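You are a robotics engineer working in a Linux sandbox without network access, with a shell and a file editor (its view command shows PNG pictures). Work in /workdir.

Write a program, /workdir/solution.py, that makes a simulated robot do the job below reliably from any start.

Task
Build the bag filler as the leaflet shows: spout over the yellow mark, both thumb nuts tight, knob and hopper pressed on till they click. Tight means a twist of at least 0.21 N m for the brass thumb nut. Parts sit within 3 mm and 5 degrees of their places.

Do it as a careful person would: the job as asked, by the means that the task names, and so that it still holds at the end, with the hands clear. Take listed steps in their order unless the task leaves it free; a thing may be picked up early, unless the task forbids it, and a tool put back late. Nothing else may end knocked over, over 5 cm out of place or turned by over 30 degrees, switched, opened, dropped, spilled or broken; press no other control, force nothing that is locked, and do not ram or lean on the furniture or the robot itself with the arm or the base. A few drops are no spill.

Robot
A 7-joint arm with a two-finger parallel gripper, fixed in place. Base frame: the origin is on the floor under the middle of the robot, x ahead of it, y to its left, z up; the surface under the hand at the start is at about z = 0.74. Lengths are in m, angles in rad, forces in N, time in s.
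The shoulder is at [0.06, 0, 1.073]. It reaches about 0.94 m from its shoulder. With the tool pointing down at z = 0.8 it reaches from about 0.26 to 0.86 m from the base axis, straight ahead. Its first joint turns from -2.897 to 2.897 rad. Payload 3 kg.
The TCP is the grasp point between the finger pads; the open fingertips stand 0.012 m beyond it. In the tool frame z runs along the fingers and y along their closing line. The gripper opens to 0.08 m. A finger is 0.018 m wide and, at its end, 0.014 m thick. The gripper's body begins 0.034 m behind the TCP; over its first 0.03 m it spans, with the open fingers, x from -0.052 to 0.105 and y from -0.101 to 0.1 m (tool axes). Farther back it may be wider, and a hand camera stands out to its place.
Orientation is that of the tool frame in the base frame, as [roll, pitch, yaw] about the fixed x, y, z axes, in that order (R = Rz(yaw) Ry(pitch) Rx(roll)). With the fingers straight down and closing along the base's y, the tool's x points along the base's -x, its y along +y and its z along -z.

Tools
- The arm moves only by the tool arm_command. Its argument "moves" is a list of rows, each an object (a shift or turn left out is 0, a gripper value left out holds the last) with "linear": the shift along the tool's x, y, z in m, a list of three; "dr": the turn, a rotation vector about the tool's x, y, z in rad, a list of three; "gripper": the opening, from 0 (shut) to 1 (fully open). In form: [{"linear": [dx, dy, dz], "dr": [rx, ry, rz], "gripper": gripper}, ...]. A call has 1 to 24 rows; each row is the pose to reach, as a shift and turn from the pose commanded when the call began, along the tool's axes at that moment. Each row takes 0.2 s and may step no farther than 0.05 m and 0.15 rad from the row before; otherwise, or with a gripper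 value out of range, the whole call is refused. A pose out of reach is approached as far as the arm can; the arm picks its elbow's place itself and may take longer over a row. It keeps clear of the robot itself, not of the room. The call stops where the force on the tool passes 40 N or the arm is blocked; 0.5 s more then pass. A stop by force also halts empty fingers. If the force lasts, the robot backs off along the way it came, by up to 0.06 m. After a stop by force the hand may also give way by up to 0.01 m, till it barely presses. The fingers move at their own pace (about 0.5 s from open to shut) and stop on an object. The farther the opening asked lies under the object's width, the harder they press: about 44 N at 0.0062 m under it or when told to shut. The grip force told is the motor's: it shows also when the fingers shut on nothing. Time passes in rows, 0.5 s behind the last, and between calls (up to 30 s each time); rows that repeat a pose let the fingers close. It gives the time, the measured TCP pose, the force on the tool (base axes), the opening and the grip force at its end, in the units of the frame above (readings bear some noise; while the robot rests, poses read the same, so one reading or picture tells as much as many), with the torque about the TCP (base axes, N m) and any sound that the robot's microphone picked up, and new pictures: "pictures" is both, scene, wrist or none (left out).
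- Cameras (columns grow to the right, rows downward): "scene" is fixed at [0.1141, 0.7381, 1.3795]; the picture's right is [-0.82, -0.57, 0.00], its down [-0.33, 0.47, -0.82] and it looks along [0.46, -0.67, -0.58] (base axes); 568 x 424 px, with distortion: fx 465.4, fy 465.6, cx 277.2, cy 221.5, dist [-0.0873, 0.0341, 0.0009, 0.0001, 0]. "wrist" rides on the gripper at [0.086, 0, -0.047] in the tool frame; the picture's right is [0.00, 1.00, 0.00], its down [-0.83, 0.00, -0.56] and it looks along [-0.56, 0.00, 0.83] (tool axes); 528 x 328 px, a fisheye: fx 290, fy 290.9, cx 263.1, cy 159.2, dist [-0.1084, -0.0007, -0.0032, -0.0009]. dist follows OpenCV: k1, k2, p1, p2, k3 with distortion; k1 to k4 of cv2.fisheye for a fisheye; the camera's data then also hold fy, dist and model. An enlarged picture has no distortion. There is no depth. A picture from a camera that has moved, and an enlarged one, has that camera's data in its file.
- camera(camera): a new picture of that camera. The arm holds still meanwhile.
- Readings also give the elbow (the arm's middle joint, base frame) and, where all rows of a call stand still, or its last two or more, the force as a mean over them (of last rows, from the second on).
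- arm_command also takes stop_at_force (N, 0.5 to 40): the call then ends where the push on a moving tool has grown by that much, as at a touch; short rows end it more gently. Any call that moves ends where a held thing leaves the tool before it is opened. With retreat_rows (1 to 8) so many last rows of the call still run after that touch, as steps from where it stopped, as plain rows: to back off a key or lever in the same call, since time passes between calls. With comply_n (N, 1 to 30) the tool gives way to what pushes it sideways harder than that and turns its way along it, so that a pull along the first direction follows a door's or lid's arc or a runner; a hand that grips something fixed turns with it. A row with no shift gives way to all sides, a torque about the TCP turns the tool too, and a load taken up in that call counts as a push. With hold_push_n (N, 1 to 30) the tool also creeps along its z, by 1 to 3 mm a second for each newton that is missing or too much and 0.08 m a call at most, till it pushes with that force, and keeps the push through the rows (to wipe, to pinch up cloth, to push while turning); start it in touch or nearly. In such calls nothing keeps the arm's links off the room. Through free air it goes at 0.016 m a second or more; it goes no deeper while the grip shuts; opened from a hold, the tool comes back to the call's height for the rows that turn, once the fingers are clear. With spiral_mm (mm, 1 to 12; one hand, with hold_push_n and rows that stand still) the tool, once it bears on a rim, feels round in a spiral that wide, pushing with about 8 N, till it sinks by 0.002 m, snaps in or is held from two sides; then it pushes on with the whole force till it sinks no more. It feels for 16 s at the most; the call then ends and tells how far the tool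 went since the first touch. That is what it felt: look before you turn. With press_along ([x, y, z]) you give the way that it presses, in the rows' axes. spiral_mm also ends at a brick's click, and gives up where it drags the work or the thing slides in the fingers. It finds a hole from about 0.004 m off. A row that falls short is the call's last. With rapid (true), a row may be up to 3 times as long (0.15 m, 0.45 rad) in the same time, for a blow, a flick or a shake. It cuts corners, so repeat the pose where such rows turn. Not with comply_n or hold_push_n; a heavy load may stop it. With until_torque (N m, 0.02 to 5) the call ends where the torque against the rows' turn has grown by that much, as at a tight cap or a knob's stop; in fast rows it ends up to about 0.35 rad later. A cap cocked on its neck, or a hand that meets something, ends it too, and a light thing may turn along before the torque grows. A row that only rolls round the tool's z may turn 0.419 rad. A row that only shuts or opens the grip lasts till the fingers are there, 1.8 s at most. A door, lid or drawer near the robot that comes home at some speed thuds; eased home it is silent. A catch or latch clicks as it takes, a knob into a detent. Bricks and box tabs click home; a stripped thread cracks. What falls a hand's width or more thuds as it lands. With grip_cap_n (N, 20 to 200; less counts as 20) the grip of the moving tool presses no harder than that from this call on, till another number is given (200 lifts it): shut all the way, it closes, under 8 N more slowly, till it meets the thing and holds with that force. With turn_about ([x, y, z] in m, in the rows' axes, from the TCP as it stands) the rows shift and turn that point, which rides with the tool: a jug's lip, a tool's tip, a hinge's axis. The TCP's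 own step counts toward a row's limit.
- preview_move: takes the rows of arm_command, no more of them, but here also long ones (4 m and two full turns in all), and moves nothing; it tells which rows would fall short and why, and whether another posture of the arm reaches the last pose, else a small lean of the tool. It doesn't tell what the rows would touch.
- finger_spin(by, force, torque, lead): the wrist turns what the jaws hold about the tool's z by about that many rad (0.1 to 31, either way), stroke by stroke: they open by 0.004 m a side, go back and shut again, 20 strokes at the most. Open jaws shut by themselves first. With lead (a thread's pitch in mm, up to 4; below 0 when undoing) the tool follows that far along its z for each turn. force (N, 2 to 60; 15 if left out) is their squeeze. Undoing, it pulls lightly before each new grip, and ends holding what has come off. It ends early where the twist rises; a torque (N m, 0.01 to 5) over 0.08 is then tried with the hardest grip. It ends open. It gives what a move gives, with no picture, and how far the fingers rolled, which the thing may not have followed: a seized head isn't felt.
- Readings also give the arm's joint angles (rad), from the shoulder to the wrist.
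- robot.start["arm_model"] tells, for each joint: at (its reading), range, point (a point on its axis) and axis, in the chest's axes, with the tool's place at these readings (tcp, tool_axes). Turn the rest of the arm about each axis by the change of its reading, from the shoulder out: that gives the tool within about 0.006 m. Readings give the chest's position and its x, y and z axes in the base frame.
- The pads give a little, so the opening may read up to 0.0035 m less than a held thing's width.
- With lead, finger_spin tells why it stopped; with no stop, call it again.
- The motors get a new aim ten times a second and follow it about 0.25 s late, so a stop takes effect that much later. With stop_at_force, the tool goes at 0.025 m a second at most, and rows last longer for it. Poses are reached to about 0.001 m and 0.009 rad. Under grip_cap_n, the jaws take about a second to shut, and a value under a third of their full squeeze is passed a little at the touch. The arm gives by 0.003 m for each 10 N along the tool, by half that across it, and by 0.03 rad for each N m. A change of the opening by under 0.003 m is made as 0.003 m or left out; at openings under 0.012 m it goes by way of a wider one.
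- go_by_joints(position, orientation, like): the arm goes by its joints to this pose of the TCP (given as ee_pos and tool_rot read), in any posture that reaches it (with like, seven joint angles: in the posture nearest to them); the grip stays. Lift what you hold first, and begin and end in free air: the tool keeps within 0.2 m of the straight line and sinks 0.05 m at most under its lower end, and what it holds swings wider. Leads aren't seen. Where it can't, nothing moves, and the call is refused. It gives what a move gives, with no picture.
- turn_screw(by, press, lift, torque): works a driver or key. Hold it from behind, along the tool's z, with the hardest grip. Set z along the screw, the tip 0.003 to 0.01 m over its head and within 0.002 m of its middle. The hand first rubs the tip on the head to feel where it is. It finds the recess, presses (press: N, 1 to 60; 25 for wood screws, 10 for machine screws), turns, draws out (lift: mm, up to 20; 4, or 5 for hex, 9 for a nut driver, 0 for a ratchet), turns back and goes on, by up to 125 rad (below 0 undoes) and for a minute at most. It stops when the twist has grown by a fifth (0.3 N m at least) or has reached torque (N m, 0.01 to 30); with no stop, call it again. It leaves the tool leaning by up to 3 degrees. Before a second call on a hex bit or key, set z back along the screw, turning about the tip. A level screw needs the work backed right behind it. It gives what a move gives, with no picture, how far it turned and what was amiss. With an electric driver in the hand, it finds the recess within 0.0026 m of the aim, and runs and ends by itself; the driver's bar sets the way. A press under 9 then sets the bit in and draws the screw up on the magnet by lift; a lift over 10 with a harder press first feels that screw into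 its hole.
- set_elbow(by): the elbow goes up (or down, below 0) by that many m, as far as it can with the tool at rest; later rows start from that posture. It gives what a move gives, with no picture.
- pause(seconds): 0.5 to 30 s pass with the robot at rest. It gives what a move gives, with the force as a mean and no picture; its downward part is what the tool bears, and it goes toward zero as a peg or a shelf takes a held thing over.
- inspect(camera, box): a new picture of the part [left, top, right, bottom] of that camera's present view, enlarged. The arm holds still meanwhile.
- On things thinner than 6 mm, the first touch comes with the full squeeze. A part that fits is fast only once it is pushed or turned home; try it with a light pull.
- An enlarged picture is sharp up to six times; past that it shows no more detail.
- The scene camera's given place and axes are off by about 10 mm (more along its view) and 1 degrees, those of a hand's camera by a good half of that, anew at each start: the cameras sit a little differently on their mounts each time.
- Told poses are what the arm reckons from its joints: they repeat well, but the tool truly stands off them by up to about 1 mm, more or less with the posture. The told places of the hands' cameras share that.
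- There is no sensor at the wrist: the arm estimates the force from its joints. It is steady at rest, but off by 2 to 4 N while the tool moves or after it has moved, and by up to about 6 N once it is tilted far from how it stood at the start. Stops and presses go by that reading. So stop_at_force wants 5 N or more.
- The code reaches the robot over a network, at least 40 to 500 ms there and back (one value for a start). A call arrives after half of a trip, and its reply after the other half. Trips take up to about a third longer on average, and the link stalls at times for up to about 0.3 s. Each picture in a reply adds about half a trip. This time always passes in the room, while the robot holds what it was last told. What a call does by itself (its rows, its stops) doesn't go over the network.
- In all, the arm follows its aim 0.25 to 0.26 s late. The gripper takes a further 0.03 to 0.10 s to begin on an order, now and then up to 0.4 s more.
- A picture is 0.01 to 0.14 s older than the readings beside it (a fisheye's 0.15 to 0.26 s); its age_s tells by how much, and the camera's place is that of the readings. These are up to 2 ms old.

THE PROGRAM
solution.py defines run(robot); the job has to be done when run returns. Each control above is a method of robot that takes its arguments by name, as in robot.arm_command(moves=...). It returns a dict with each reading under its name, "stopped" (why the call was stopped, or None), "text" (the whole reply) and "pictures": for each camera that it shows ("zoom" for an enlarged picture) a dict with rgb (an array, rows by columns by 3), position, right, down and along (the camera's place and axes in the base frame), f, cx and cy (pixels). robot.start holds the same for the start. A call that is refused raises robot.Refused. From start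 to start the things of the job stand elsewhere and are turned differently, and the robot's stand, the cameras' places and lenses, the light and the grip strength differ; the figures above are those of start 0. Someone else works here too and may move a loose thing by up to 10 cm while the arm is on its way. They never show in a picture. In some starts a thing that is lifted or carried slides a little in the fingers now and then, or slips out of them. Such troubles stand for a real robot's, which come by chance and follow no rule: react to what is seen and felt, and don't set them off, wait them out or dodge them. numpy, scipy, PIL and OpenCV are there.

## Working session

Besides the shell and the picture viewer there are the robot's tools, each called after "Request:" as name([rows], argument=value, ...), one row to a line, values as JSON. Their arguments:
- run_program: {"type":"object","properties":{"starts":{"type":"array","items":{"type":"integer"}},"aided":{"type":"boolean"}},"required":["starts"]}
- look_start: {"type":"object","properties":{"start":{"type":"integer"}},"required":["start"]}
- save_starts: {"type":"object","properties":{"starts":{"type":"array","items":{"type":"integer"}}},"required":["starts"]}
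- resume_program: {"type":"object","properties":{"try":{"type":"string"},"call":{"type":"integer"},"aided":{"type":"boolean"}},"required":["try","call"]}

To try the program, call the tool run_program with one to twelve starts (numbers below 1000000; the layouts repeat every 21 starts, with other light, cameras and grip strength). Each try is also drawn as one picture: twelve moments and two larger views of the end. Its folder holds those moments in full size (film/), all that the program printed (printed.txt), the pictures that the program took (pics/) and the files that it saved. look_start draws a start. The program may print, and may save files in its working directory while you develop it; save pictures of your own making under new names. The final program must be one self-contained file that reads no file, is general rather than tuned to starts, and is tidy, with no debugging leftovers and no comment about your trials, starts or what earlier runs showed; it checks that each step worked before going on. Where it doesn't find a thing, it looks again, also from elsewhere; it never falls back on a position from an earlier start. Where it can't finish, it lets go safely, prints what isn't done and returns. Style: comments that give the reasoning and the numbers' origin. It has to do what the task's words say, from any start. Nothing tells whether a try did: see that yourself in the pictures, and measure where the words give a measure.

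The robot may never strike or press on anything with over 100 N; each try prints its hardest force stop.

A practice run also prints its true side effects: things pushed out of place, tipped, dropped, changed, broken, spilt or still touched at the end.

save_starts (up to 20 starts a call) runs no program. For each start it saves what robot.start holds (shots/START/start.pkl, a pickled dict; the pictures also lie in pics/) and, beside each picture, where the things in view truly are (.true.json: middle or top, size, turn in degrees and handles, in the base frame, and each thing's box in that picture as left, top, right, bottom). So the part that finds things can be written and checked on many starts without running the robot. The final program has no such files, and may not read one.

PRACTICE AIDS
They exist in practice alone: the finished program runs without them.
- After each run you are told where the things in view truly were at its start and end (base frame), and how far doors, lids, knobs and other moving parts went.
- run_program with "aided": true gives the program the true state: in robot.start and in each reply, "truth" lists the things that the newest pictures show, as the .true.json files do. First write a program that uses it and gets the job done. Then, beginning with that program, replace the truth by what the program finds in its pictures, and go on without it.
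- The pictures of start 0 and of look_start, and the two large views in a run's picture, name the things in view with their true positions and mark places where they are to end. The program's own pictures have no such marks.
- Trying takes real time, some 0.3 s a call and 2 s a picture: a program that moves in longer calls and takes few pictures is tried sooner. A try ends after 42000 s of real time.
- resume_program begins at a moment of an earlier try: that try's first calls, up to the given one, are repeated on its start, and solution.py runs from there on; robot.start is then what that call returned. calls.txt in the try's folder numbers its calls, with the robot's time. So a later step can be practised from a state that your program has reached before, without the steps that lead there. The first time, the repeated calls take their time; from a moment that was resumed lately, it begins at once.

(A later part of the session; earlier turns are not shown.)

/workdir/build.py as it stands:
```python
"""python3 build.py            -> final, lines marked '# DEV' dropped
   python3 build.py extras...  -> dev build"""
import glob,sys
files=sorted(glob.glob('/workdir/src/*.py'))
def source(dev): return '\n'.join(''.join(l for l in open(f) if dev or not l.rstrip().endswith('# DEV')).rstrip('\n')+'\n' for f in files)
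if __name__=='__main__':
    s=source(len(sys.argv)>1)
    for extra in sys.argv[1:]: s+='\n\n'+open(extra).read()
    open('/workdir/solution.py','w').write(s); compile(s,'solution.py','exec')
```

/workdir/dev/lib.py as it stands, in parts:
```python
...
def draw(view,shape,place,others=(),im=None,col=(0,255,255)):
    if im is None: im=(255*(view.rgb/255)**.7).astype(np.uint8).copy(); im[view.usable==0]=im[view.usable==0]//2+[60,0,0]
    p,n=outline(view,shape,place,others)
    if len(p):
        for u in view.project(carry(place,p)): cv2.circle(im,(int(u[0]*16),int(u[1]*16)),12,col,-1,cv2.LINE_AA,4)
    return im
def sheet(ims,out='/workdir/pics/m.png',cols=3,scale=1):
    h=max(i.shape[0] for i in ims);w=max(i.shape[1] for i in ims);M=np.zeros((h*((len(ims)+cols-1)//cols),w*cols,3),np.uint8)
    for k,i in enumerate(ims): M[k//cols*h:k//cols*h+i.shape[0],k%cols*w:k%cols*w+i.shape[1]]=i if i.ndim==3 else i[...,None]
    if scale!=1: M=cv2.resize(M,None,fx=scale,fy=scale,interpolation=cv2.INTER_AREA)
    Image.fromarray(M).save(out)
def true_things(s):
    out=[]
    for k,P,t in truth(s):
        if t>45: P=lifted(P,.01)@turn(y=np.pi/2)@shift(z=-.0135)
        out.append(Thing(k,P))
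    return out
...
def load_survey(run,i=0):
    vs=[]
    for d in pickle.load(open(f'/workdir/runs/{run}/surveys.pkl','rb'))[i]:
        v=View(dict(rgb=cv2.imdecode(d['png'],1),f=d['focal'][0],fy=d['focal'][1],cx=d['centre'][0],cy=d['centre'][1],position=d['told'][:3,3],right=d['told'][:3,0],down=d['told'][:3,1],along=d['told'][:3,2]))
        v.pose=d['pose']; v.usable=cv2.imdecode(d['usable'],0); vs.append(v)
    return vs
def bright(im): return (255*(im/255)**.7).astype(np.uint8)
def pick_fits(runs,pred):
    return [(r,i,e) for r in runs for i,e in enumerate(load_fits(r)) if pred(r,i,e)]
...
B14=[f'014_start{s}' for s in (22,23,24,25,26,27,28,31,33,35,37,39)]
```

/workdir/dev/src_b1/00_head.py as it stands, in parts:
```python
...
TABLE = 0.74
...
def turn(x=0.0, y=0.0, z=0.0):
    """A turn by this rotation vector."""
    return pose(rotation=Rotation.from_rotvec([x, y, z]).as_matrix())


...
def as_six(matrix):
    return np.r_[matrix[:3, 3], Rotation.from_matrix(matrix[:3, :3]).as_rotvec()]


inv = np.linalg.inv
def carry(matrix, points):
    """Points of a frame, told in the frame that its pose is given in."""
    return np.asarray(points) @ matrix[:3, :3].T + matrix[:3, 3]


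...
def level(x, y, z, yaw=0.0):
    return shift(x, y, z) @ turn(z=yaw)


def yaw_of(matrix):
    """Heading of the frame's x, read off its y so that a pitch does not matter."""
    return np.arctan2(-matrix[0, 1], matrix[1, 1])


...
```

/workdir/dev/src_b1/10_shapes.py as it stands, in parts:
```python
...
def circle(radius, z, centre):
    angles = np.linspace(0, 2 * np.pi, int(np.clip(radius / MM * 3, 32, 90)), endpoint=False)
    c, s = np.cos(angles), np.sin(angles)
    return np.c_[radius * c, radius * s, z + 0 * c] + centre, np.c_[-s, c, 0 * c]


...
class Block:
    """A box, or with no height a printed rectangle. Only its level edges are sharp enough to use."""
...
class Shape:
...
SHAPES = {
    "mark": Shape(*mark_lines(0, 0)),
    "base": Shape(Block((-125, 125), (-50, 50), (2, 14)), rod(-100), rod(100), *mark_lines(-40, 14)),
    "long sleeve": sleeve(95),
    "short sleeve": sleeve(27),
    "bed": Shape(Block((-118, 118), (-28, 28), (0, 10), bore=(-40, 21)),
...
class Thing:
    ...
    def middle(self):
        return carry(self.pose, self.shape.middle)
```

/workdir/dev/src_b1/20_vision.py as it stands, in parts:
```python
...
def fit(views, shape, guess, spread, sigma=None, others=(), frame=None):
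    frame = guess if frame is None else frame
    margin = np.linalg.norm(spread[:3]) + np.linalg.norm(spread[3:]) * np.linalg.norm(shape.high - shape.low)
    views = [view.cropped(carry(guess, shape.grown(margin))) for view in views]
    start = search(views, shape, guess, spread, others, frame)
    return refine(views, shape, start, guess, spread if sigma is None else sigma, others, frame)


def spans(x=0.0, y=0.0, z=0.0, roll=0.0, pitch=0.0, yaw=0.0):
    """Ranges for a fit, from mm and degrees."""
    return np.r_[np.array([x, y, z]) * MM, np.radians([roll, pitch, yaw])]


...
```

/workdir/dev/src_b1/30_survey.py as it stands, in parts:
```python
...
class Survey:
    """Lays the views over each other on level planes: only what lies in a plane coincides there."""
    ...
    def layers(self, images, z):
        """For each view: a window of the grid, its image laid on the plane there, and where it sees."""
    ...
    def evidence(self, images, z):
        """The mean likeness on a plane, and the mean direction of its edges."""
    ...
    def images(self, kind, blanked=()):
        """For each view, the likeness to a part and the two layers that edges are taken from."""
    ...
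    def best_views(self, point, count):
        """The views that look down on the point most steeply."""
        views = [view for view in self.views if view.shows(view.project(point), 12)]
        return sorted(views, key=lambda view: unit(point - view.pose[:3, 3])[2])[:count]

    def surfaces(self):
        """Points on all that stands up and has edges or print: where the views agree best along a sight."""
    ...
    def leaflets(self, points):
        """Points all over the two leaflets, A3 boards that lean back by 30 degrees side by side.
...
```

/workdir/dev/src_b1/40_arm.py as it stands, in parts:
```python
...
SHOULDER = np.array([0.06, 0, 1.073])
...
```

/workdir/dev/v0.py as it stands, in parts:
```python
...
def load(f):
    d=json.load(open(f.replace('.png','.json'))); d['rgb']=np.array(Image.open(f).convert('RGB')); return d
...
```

View /workdir/pics/m.png

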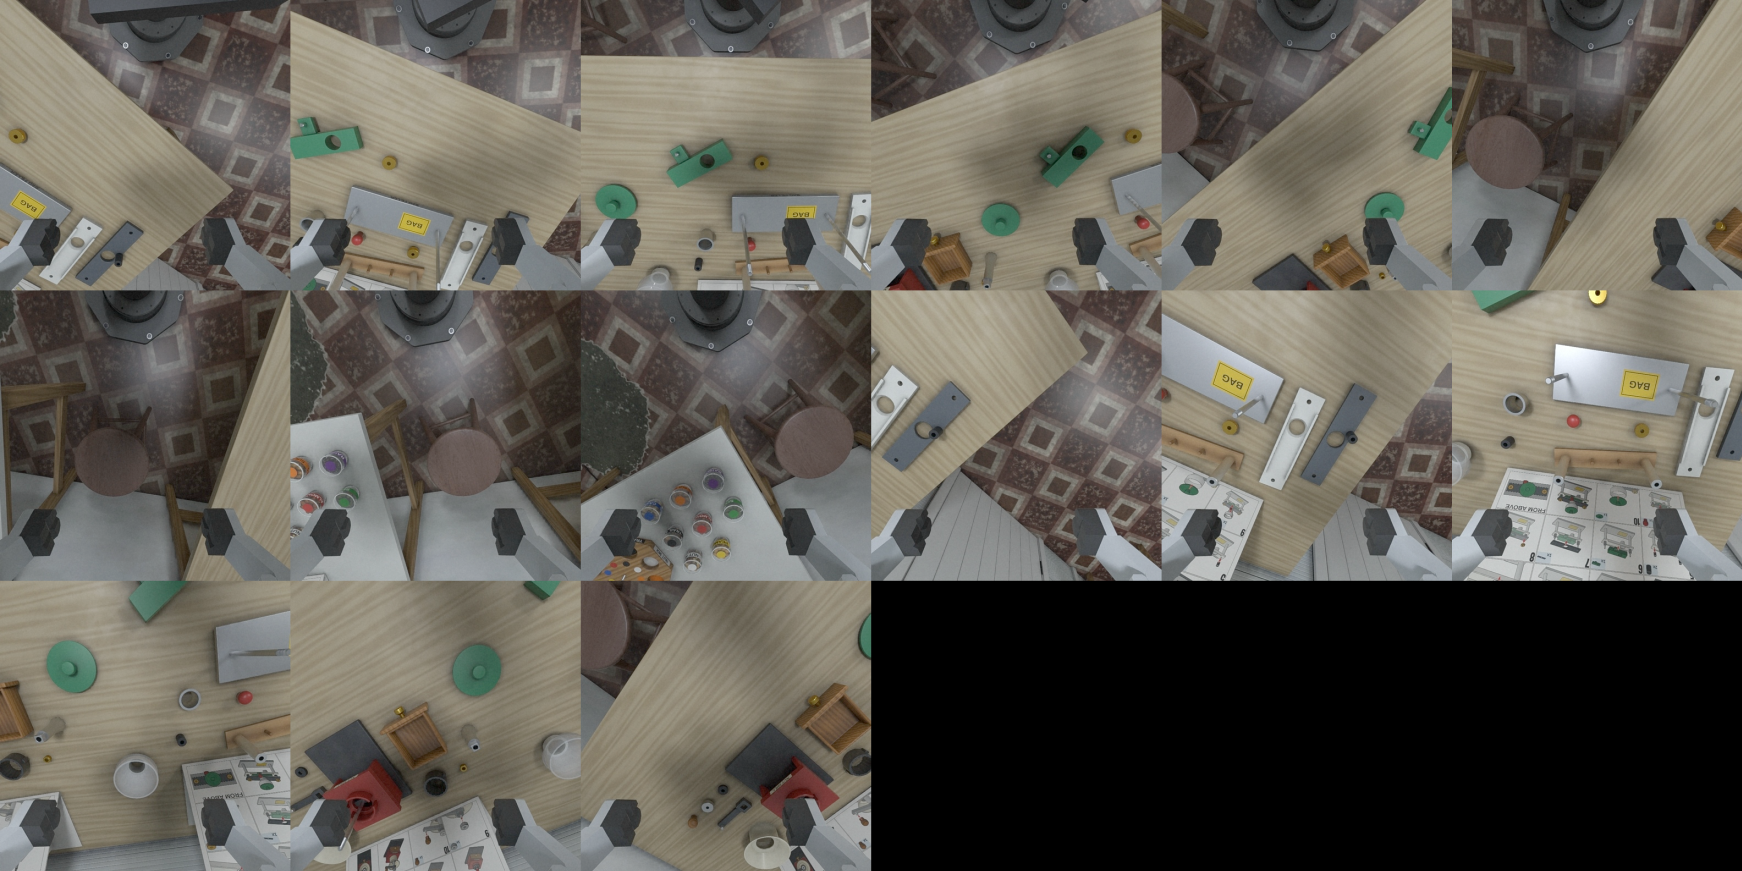

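```bash
cd /workdir && cat > dev/t_s.py <<'E'
exec(open("/workdir/dev/lib.py").read())
ims=[]
for run,i in [a.split(':') for a in sys.argv[1:]]:
    vs=load_survey(run,int(i)); S=Survey(vs); pts=S.surfaces(); before=S.on_table.copy(); b=S.leaflets(pts)
    tot=np.zeros((*S.size[::-1],4),np.float32)
    for w,l,seen in S.layers([v.rgb for v in vs],TABLE): tot[w]+=np.dstack([l,np.ones_like(seen)])*seen[...,None]
    im=bright(tot[...,:3]/(tot[...,3:]+1e-3)); im[S.on_table==0]//=2
    px=lambda p:((p[:,:2]-S.origin)/S.CELL).astype(int)
    for u in px(b): cv2.circle(im,tuple(u),0,(0,0,255))
    for u,c in zip(px(pts),cv2.applyColorMap(np.clip((pts[:,2:]-.74)*1000,0,255).astype(np.uint8),cv2.COLORMAP_TURBO)[:,0,::-1]): cv2.circle(im,tuple(u),1,c.tolist(),-1)
    for t in true_things(int(run.split('start')[1])%21): cv2.circle(im,tuple(px(t.middle()[None])[0]),5,(255,0,255))
    ims.append(im[::-1].copy()); print(len(pts),len(b))
sheet(ims,cols=len(ims),scale=.9)
E
python3 dev/t_s.py 014_start35:0 014_start37:0 014_start37:1
```

```text
1396 2623
1536 0
2058 5246
```

View /workdir/pics/m.png

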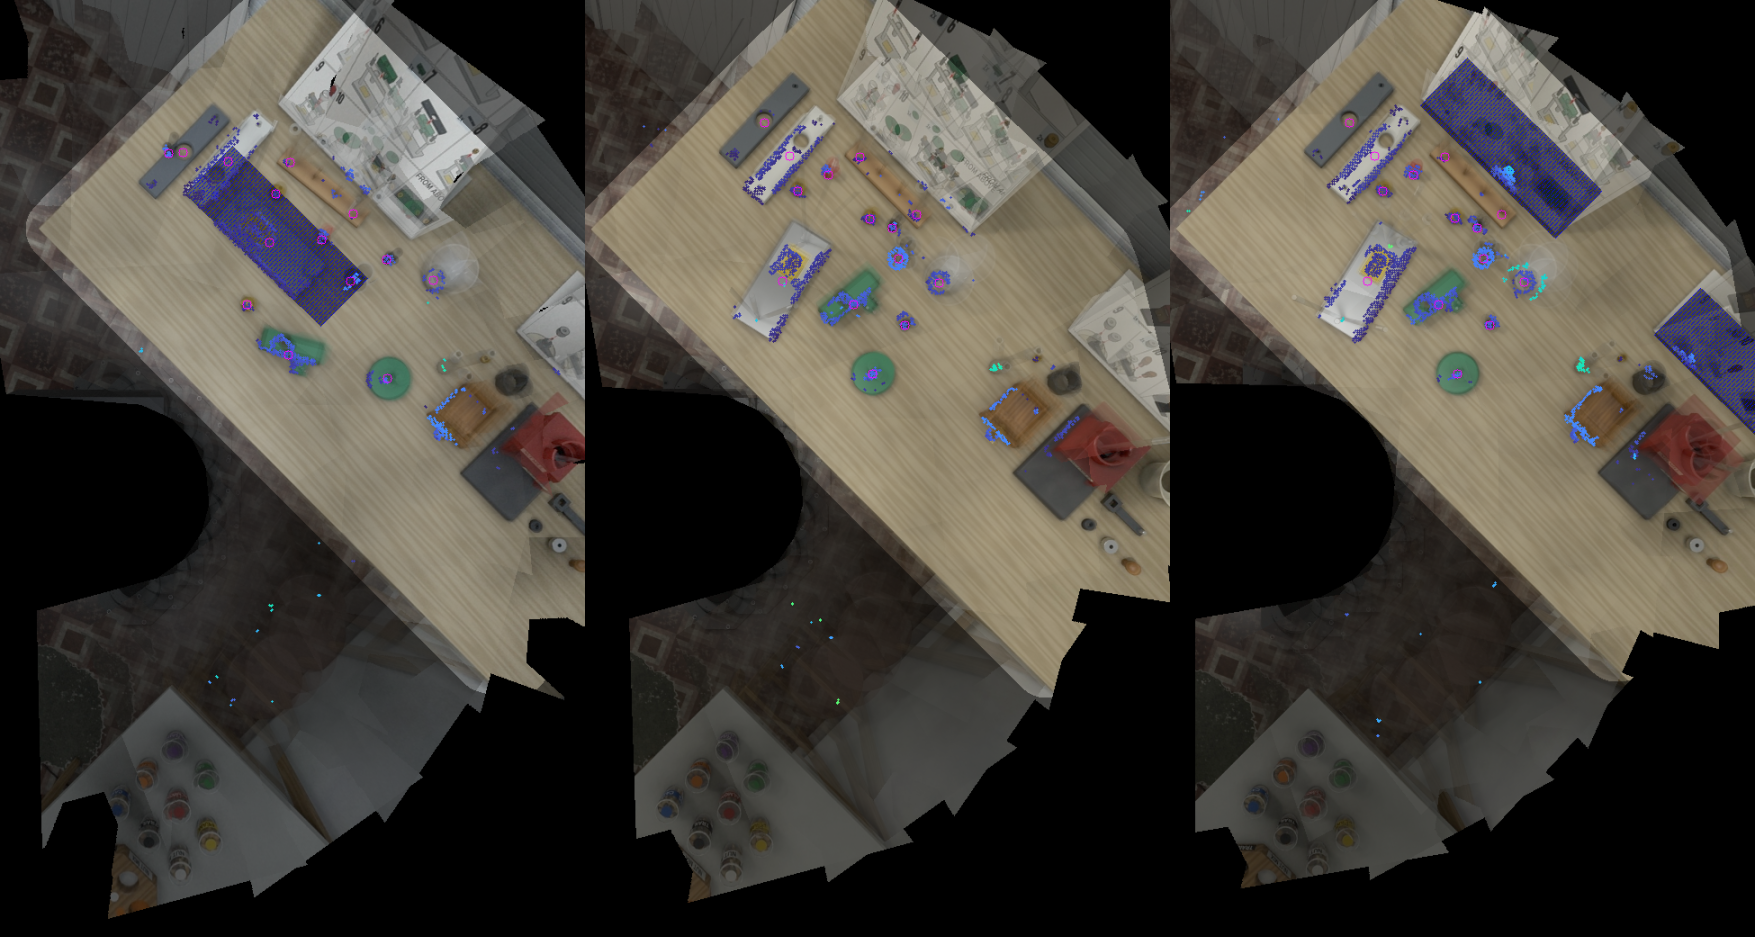

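```bash
cd /workdir && python3 - <<'E'
import json,glob,collections
names=collections.Counter()
for s in range(20):
    th={}
    for c in('scene','wrist'):
        for t in json.load(open(f'shots/{s}/pics/000_{c}.true.json'))['things']: th[(t['name'],tuple(t['centre']))]=t
    for t in th.values(): names[t['name']]+=1
    if s in(0,14): 
        for t in th.values():
            if 'leaf' in t['name'] or 'peg' in t['name'] or 'rack' in t['name']: print(s,t)
print(names)
E
ls runs/014_start35 runs/014_start35/pics | head -30; sed -n 1,12p runs/014_start35/calls.txt | cut -c1-200
```

```text
Counter({'long sleeve': 40, 'short sleeve': 40, 'brass thumb nut': 40, 'filler base': 20, 'white slide bed': 20, 'steel spout': 20, 'green portion slide': 20, 'grey top plate': 20, 'green hopper lid': 20, 'red slide knob': 20, 'hopper': 20, 'grinding cone': 11, 'wooden mill drawer': 5, 'peg board': 4})
runs/014_start35:
calls.txt
film
film.png
fits.pkl
pics
printed.txt
solution.py
states.pkl
surveys.pkl

runs/014_start35/pics:
000_scene.json
000_scene.png
000_wrist.json
000_wrist.png
005_zoom.json
005_zoom.png
007_zoom.json
007_zoom.png
009_zoom.json
009_zoom.png
012_zoom.json
012_zoom.png
014_zoom.json
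014_zoom.png
016_zoom.json
016_zoom.png
019_zoom.json
019_zoom.png
1 1.2 s arm_command
2 2.1 s arm_command
3 5.9 s arm_command
4 6.0 s inspect
5 8.2 s arm_command
6 8.3 s inspect
7 10.5 s arm_command
8 10.6 s inspect
9 12.8 s arm_command
10 12.8 s inspect
11 15.0 s arm_command
12 15.1 s inspect
```

```bash
cd /workdir && for s in 24 25; do echo == $s; grep -n -B3 -A3 "did not get round\|stopped" runs/014_start$s/printed.txt | cut -c1-260 | head -60; done
```

```text
== 24
4-   hover [0.3 -0.0 -0.0] 0.799 0.748 #0
5-   grip 19 46.7 [1.1 0.8 -0.6] [-0.8 -0.3 -0.0 1.6 -2.0 5.2] #0
6-   first [-0.3 0.4 -0.0 -0.0 0.4 0.0] 0.854 #1
7:     > 65 arm_command stopped in row 4: the held thing left the tool; the commanded pose is now the measured one
8-Trouble with the long sleeve: the long sleeve slipped out of the fingers.
9-SURVEY call 103 sim 240 cpu 107 real 795 [-4.9 -1.0 2.6 3.7 5.3 5.4] bed[659.7 -54.1 748] top[831.2 -57.1 745] sli[356.5 -396.4 756] hop[447.9 -535.1 779] lid[190 -485.7 756] spo[539.4 -339.6 759.8] nut[585.1 -389 748] nut[654.4 -263.3 748] kno[310.9 -539.4 
10-LONG SLEEVE call 103 sim 240 cpu 107 real 795
--
32-   first [-0.3 -0.8 0.0 0.0 0.7 4.5] 0.899 #17
33-   host [0.4 -0.4 -0.0 -0.0 0.0 5.2] 0.699 #18
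34-   slide [-0.1 0.8 0.2 -0.0 0.2 -1.3] 0.845 False #21
35:     > 178 arm_command stopped in row 17: FORCE
36-   down [-0.5 -0.5 0.1] [-0.4 0.2 0.3] #21
37-   check [-0.7 -0.7 0.0 0.0 0.0 -0.6] 0.884 #22
38-SPOUT call 182 sim 434 cpu 120 real 1375
--
52-SHORT SLEEVE call 248 sim 595 cpu 159 real 1947
53-   plan 0.722 [-0.0 -0.0] 0 654 [0.0 0.0 27.0] 0 #30
54-   hover [-0.2 0.3 -0.0] 0.721 0.748 #31
55:     > 256 arm_command stopped in row 4: FORCE
56:     > 257 arm_command stopped in row 3: FORCE
57:Trouble with the short sleeve: the fingers did not get round the short sleeve.
58-SURVEY call 299 sim 696 cpu 187 real 2208 [-4.9 -1.0 2.6 3.7 5.3 5.4] top[830.8 -56.7 745] sli[356.5 -396.4 756] hop[447.9 -535.1 779] lid[190 -485.7 756] nut[584.8 -389 748] nut[654.6 -263.2 748] kno[311 -539.3 755.9] sho[772.9 -197.9 753.5] sho[717.6 -330
59-SHORT SLEEVE call 299 sim 696 cpu 187 real 2208
60-   plan 0.722 [-0.0 -0.0] 0 654 [0.0 0.0 27.0] 0 #31
61-   hover [-0.3 0.5 -0.0] 0.7 0.748 #32
62:     > 308 arm_command stopped in row 4: FORCE
63:     > 309 arm_command stopped in row 3: FORCE
64:Trouble with the short sleeve: the fingers did not get round the short sleeve.
65-SURVEY call 351 sim 821 cpu 213 real 2502 [-4.9 -1.0 2.6 3.7 5.3 5.4] top[831.2 -56.6 745] sli[356.3 -396.3 756] hop[447.8 -534.7 779] lid[190.1 -485.9 756] nut[584.8 -388.7 748] nut[654.4 -262.9 748] kno[311 -539 755.9] sho[772.4 -197.5 753.5] sho[717.6 -3
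66-SHORT SLEEVE call 351 sim 821 cpu 213 real 2502
67-   plan 0.722 [-0.0 -0.0] 0 654 [0.0 -0.0 27.0] 0 #32
68-   hover [-0.9 0.3 -0.0] 0.658 0.748 #33
69:     > 360 arm_command stopped in row 5: FORCE
70:     > 361 arm_command stopped in row 3: FORCE
71:Trouble with the short sleeve: the fingers did not get round the short sleeve.
72-SURVEY call 403 sim 944 cpu 240 real 2791 [-4.9 -1.0 2.6 3.7 5.3 5.4] top[831 -56.8 745] sli[356.3 -396.1 756] hop[447.7 -534.8 779] lid[189.9 -485.7 756] nut[584.7 -388.8 748] nut[654.5 -263 748] kno[310.9 -539.2 755.9] sho[772.5 -197.8 753.5] sho[717.7 -3
73-SHORT SLEEVE call 403 sim 944 cpu 240 real 2791
74-   plan 0.744 [-0.0 -0.0] 0 654 [0.0 0.0 27.0] 0 #33
--
77-   first [-0.1 0.3 0.1 -0.0 0.0 -0.0] 0.787 #35
78-   host [-0.5 0.7 0.0 0.0 0.0 -7.4] 0.831 #36
79-   slide [-0.6 -0.3 0.2 -0.0 -1.1 0.0] 0.91 False #39
80:     > 425 arm_command stopped in row 14: FORCE
81-   down [0.7 0.0 -0.2] [0.0 1.7 1.5] #39
82-   check [-0.5 -0.2 -0.0 0.0 0.0 0.0] 0.694 #40
83-SHORT SLEEVE call 429 sim 1018 cpu 245 real 3000
--
88-   host [-0.2 0.2 0.0 0.0 0.0 -5.4] 0.828 #43
89-   slide [-1.4 -0.0 0.2 0.0 9.8 -0.0] 0.986 True #46
90-   slide [0.0 -0.1 0.2 0.0 -0.0 0.0] 0.957 False #49
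91:     > 452 arm_command stopped in row 14: FORCE
92-   down [1.0 0.1 -0.1] [-0.6 2.1 0.6] #49
93-   check [-0.6 0.1 -0.0 0.0 0.0 0.0] 0.771 #50
94-SLIDE call 456 sim 1071 cpu 250 real 3199
--
107-   first [0.2 0.3 0.2 -0.0 1.3 0.3] 1 #59
108-   host [0.1 -0.4 -0.0 -0.0 0.0 3.9] 0.736 #60
109-   slide [-0.3 0.3 -0.3 -0.0 -0.1 -2.5] 0.881 False #63
110:     > 502 arm_command stopped in row 7: FORCE
== 25
41-   hover [0.0 0.6 -0.0] 0.728 0.74 #31
42-   grip 18.4 43.2 [-0.6 -0.8 0.3] [-0.3 0.4 -0.5 -1.6 -3.7 -0.0] #31
43-   first [-0.2 -0.6 0.1 -0.0 0.5 0.0] 0.755 #32
44:     > 171 arm_command heard: thud | stopped in row 9: the held thing left the tool; the commanded pose is now the measured one
45-Trouble with the short sleeve: the short sleeve slipped out of the fingers.
46-SURVEY call 208 sim 374 cpu 120 real 1263 [-3.9 0.7 -8.5 -3.8 -4.5 -11.2] top[649.8 449 745] sli[605.3 -28.4 756] hop[741.7 -59.5 779] lid[410.2 -108.9 756] nut[417.9 143.9 748] nut[689.3 58.4 748] kno[739.8 -184.3 755.9] sho[664.8 199.7 753.5] sho[860.8 -4
47-SHORT SLEEVE call 208 sim 374 cpu 120 real 1263
--
53-SHORT SLEEVE call 284 sim 526 cpu 179 real 1853
54-   plan 1.32 [-10.0 -10.0] 0 591 [0.0 0.0 27.0] 0 #32
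55-   hover [-0.3 0.7 -0.0] 0.742 0.74 #33
56:     > 293 arm_command stopped in row 4: FORCE
57:     > 294 arm_command stopped in row 3: FORCE
58:Trouble with the short sleeve: the fingers did not get round the short sleeve.
59-SURVEY call 335 sim 630 cpu 213 real 2144 [-3.9 0.7 -8.5 -3.8 -4.5 -11.2] top[649.9 449.4 745] sli[605.3 -28.6 756] hop[741.7 -59.7 779] lid[409.6 -108.7 756] nut[417.9 143.6 748] nut[689.6 58.3 748] kno[741 -184 755.9] sho[925.5 -669.2 750] sho[617.5 -694.
60-SHORT SLEEVE call 335 sim 630 cpu 213 real 2144
61-Trouble with the short sleeve: there is no way to grip the short sleeve.
```

```bash
cd /workdir && cat > dev/t_x.py <<'E'
exec(open("/workdir/dev/lib.py").read())
E_=pick_fits(['014_start24'],lambda r,i,e:i in(31,32,33,34))+pick_fits(['014_start25'],lambda r,i,e:i in(33,))
ims=[]
for r,i,e in E_:
    ims.append(draw(e['views'][-1],SHAPES[e['kind']],e['found'],e['others']))
sheet(ims,cols=5,scale=.65)
E
python3 dev/t_x.py; ls runs/014_start24/film; sed -n 253,258p runs/014_start24/calls.txt
```

```text
00_0s.png
01_45s.png
02_103s.png
03_184s.png
04_288s.png
05_400s.png
06_644s.png
07_891s.png
08_1104s.png
09_1293s.png
10_1590s.png
11_1787s.png
253 606.9 s arm_command
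254 608.4 s arm_command
255 609.8 s arm_command
256 611.5 s arm_command
257 613.1 s arm_command
258 615.9 s arm_command
```

View /workdir/pics/m.png

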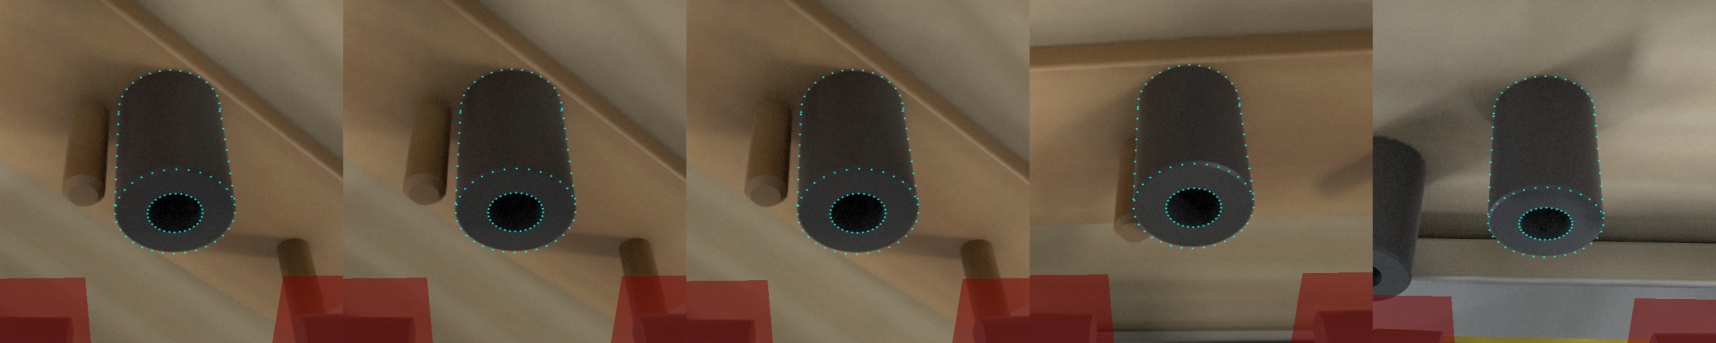

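```bash
cd /workdir
cat > dev/t_x.py <<'E'
exec(open("/workdir/dev/lib.py").read())
vs=load_survey('014_start37',0); S=Survey(vs)
# rough foot from mosaic: search with generic kernel
def foot(S,blanked=()):
    cell=S.CELL; paper=S.evidence(S.images('paper',blanked),TABLE)[0]; paper=cv2.resize(paper,None,fx=.5,fy=.5,interpolation=cv2.INTER_AREA); cell*=2
    grid=np.dstack(np.meshgrid(*[np.arange(-70,71)*cell]*2,0.)).reshape(141,141,3) if 0 else np.stack(np.meshgrid(*[np.arange(-70,71)*cell]*2,[0.]),-1)[:,:,0]
    best=[]
    for yaw in np.radians(np.arange(-180,180,3)):
        x,y,_=np.moveaxis(carry(turn(z=-yaw),grid),-1,0)
        ins=(abs(x)<.21)&(y>0)&(y<.12); ar=(abs(x)<.24)&(y>-.03)&(y<.03)&~ins
        sc=cv2.filter2D(paper,-1,ins/ins.sum()-ar/ar.sum(),borderType=cv2.BORDER_CONSTANT); r,c=np.unravel_index(sc.argmax(),sc.shape)
        best.append((sc.max(),yaw,S.origin+np.array([c,r])*cell))
    return sorted(best,key=lambda b:-b[0])
b=foot(S); print(b[:3])
_,yaw,p=b[0]; G=level(*p,TABLE,yaw)@turn(x=np.radians(60))
ims=[]
for w,h in((210,297),):
    sh=Shape(Block((-w,w),(0,h),(0,0)))
    views=S.best_views(carry(G,[0,.05,0]),6)
    P,sup=fit(views,sh,G,spans(20,20,0,4,0,4),spans(20,20,2,4,0,4),frame=level(*p,TABLE,yaw))
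    print(sup,as_six(inv(G)@P)*1e3,P[:3,3])
    ims+=[draw(v,sh,P) for v in vs[9:15]]
sheet(ims,cols=3,scale=.9)
E
python3 dev/t_x.py
```

```text
[(np.float32(0.64216197), np.float64(2.722713633111154), array([0.652 , 1.0419])), (np.float32(0.62939775), np.float64(2.670353755551324), array([0.664 , 1.0379])), (np.float32(0.6286627), np.float64(2.775073510670984), array([0.652 , 1.0459]))]
0.0 [ 0.  0.  0. -0. -0. -0.] [0.652  1.0419 0.74  ]
```

View /workdir/pics/m.png

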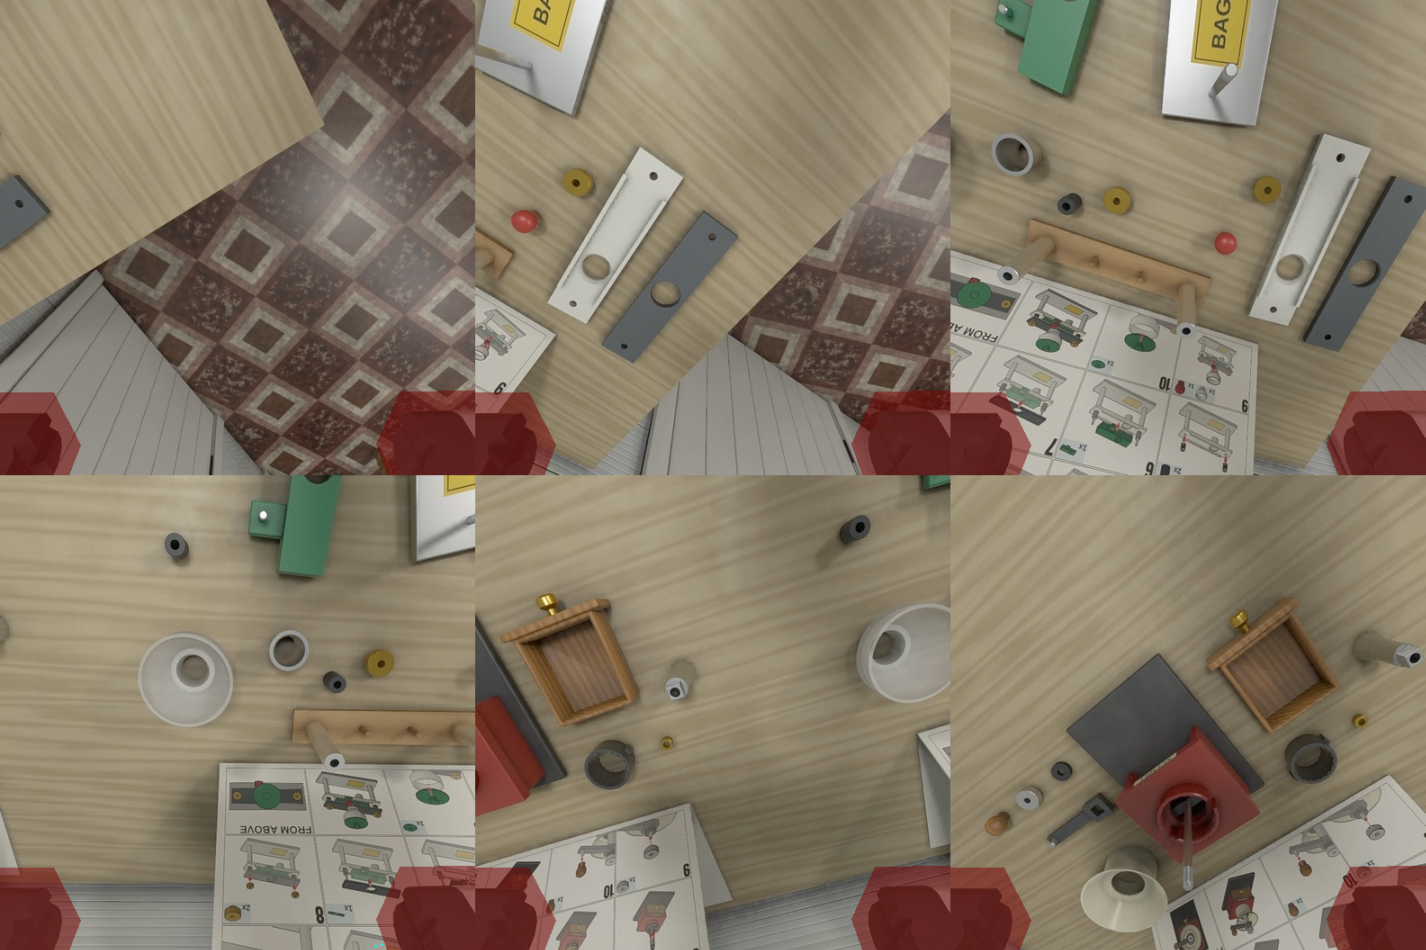

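```bash
cd /workdir && cat > dev/t_x.py <<'E'
exec(open("/workdir/dev/lib.py").read())
def foot(S,blanked=()):
    cell=S.CELL; paper=S.evidence(S.images('paper',blanked),TABLE)[0]-S.evidence(S.images('table',blanked),TABLE)[0]
    paper=cv2.resize(paper,None,fx=.5,fy=.5,interpolation=cv2.INTER_AREA); cell*=2
    grid=np.stack(np.meshgrid(*[np.arange(-70,71)*cell]*2,[0.]),-1)[:,:,0]
    X=S.origin+np.dstack(np.meshgrid(np.arange(paper.shape[1]),np.arange(paper.shape[0])))*cell-SHOULDER[:2]
    best=np.full(paper.shape,-1.); which=np.zeros(paper.shape)
    for yaw in np.radians(np.arange(-180,180,3)):
        x,y,_=np.moveaxis(carry(turn(z=-yaw),grid),-1,0)
        ins=(abs(x)<.21)&(y>0)&(y<.12); ar=(abs(x)<.24)&(y>-.03)&(y<.03)&~ins
        sc=cv2.filter2D(paper,-1,ins/ins.sum()-ar/ar.sum(),borderType=cv2.BORDER_CONSTANT)
        sc[X@[-np.sin(yaw),np.cos(yaw)]<.4]=-1
        which[sc>best]=yaw; best=np.maximum(best,sc)
    out=[]
    for _ in range(3):
        r,c=np.unravel_index(best.argmax(),best.shape); out.append((best[r,c],which[r,c],X[r,c]+SHOULDER[:2])); cv2.circle(best,(int(c),int(r)),60,-1,-1)
    return out
ims=[]
for run in B14:
    vs=load_survey(run,0); S=Survey(vs); t0=time.time(); o=''
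    for k,(sc,yaw,p) in enumerate(foot(S)):
        G=level(*p,TABLE,yaw)@turn(x=np.radians(60))
        sh=Shape(Block((-210,210),(0,297),(0,0)))
        views=S.best_views(carry(G,[0,.03,0]),4)
        P,sup=fit(views,sh,G,spans(20,20,0,4,0,4),spans(20,20,2,4,0,4),frame=level(*p,TABLE,yaw))
        o+=f' | {sc:.2f} {sup:.2f} {np.round(P[:3,3]*1e3)} {np.degrees(yaw_of(P)):.0f} {np.degrees(np.arccos(P[2,2])):.0f}'
        if k==0: ims+=[draw(v,sh,P) for v in views[:1]]
    print(run[-2:],o,round(time.time()-t0))
sheet(ims,cols=4,scale=.75)
E
python3 dev/t_x.py
```

```text
22  | 1.02 0.95 [816. 246. 744.] -90 60 | 0.98 0.99 [ 823. -470.  743.] -90 61 | 0.87 0.57 [775. 648. 739.] 0 59 3
23  | 1.30 0.99 [546. 682. 744.] -45 60 | 1.03 0.63 [214. 919. 739.] 45 57 | 0.85 0.54 [214. 509. 741.] -45 59 3
24  | 1.35 0.97 [ 728. -437.  744.] -135 60 | 0.91 0.68 [ 954. -104.  739.] -45 58 | 0.81 0.61 [ 275. -892.  741.] -135 61 3
25  | 1.16 0.96 [813. 186. 745.] -91 60 | 1.06 0.68 [770. 548. 741.] -0 62 | 0.98 0.44 [514. 174. 740.] -81 58 3
26  | 1.23 0.98 [804. 202. 744.] -90 61 | 1.09 0.66 [773. 599. 739.] 0 58 | 0.96 0.97 [ 824. -520.  742.] -90 60 3
27  | 1.16 0.75 [808. 698. 740.] 0 61 | 1.13 0.96 [816. 317. 745.] -90 61 | 1.06 0.99 [ 823. -420.  743.] -90 61 3
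28  | 1.23 0.97 [821.  71. 744.] -90 61 | 1.04 0.72 [721. 498. 739.] -0 61 | 1.00 1.00 [ 824. -621.  740.] -90 60 3
31  | 1.22 0.98 [808. 224. 744.] -89 60 | 1.14 0.65 [773. 600. 739.] 0 57 | 0.97 0.96 [ 824. -518.  742.] -90 60 3
33  | 1.16 0.99 [819. 355. 743.] -90 61 | 1.15 0.70 [734. 696. 739.] -0 59 | 1.05 0.94 [ 822. -422.  743.] -90 60 3
35  | 1.17 0.97 [564. 714. 742.] -46 62 | 1.08 0.73 [229. 933. 740.] 45 59 | 0.88 0.50 [360. 525. 739.] -44 59 4
37  | 1.17 0.96 [506. 727. 742.] -45 61 | 1.13 0.64 [155. 933. 740.] 45 60 | 0.86 0.72 [961. 276. 741.] -45 60 3
39  | 1.15 0.95 [823. 256. 744.] -90 60 | 1.11 0.69 [811. 650. 740.] -0 61 | 0.96 1.00 [ 823. -469.  743.] -90 60 3
```

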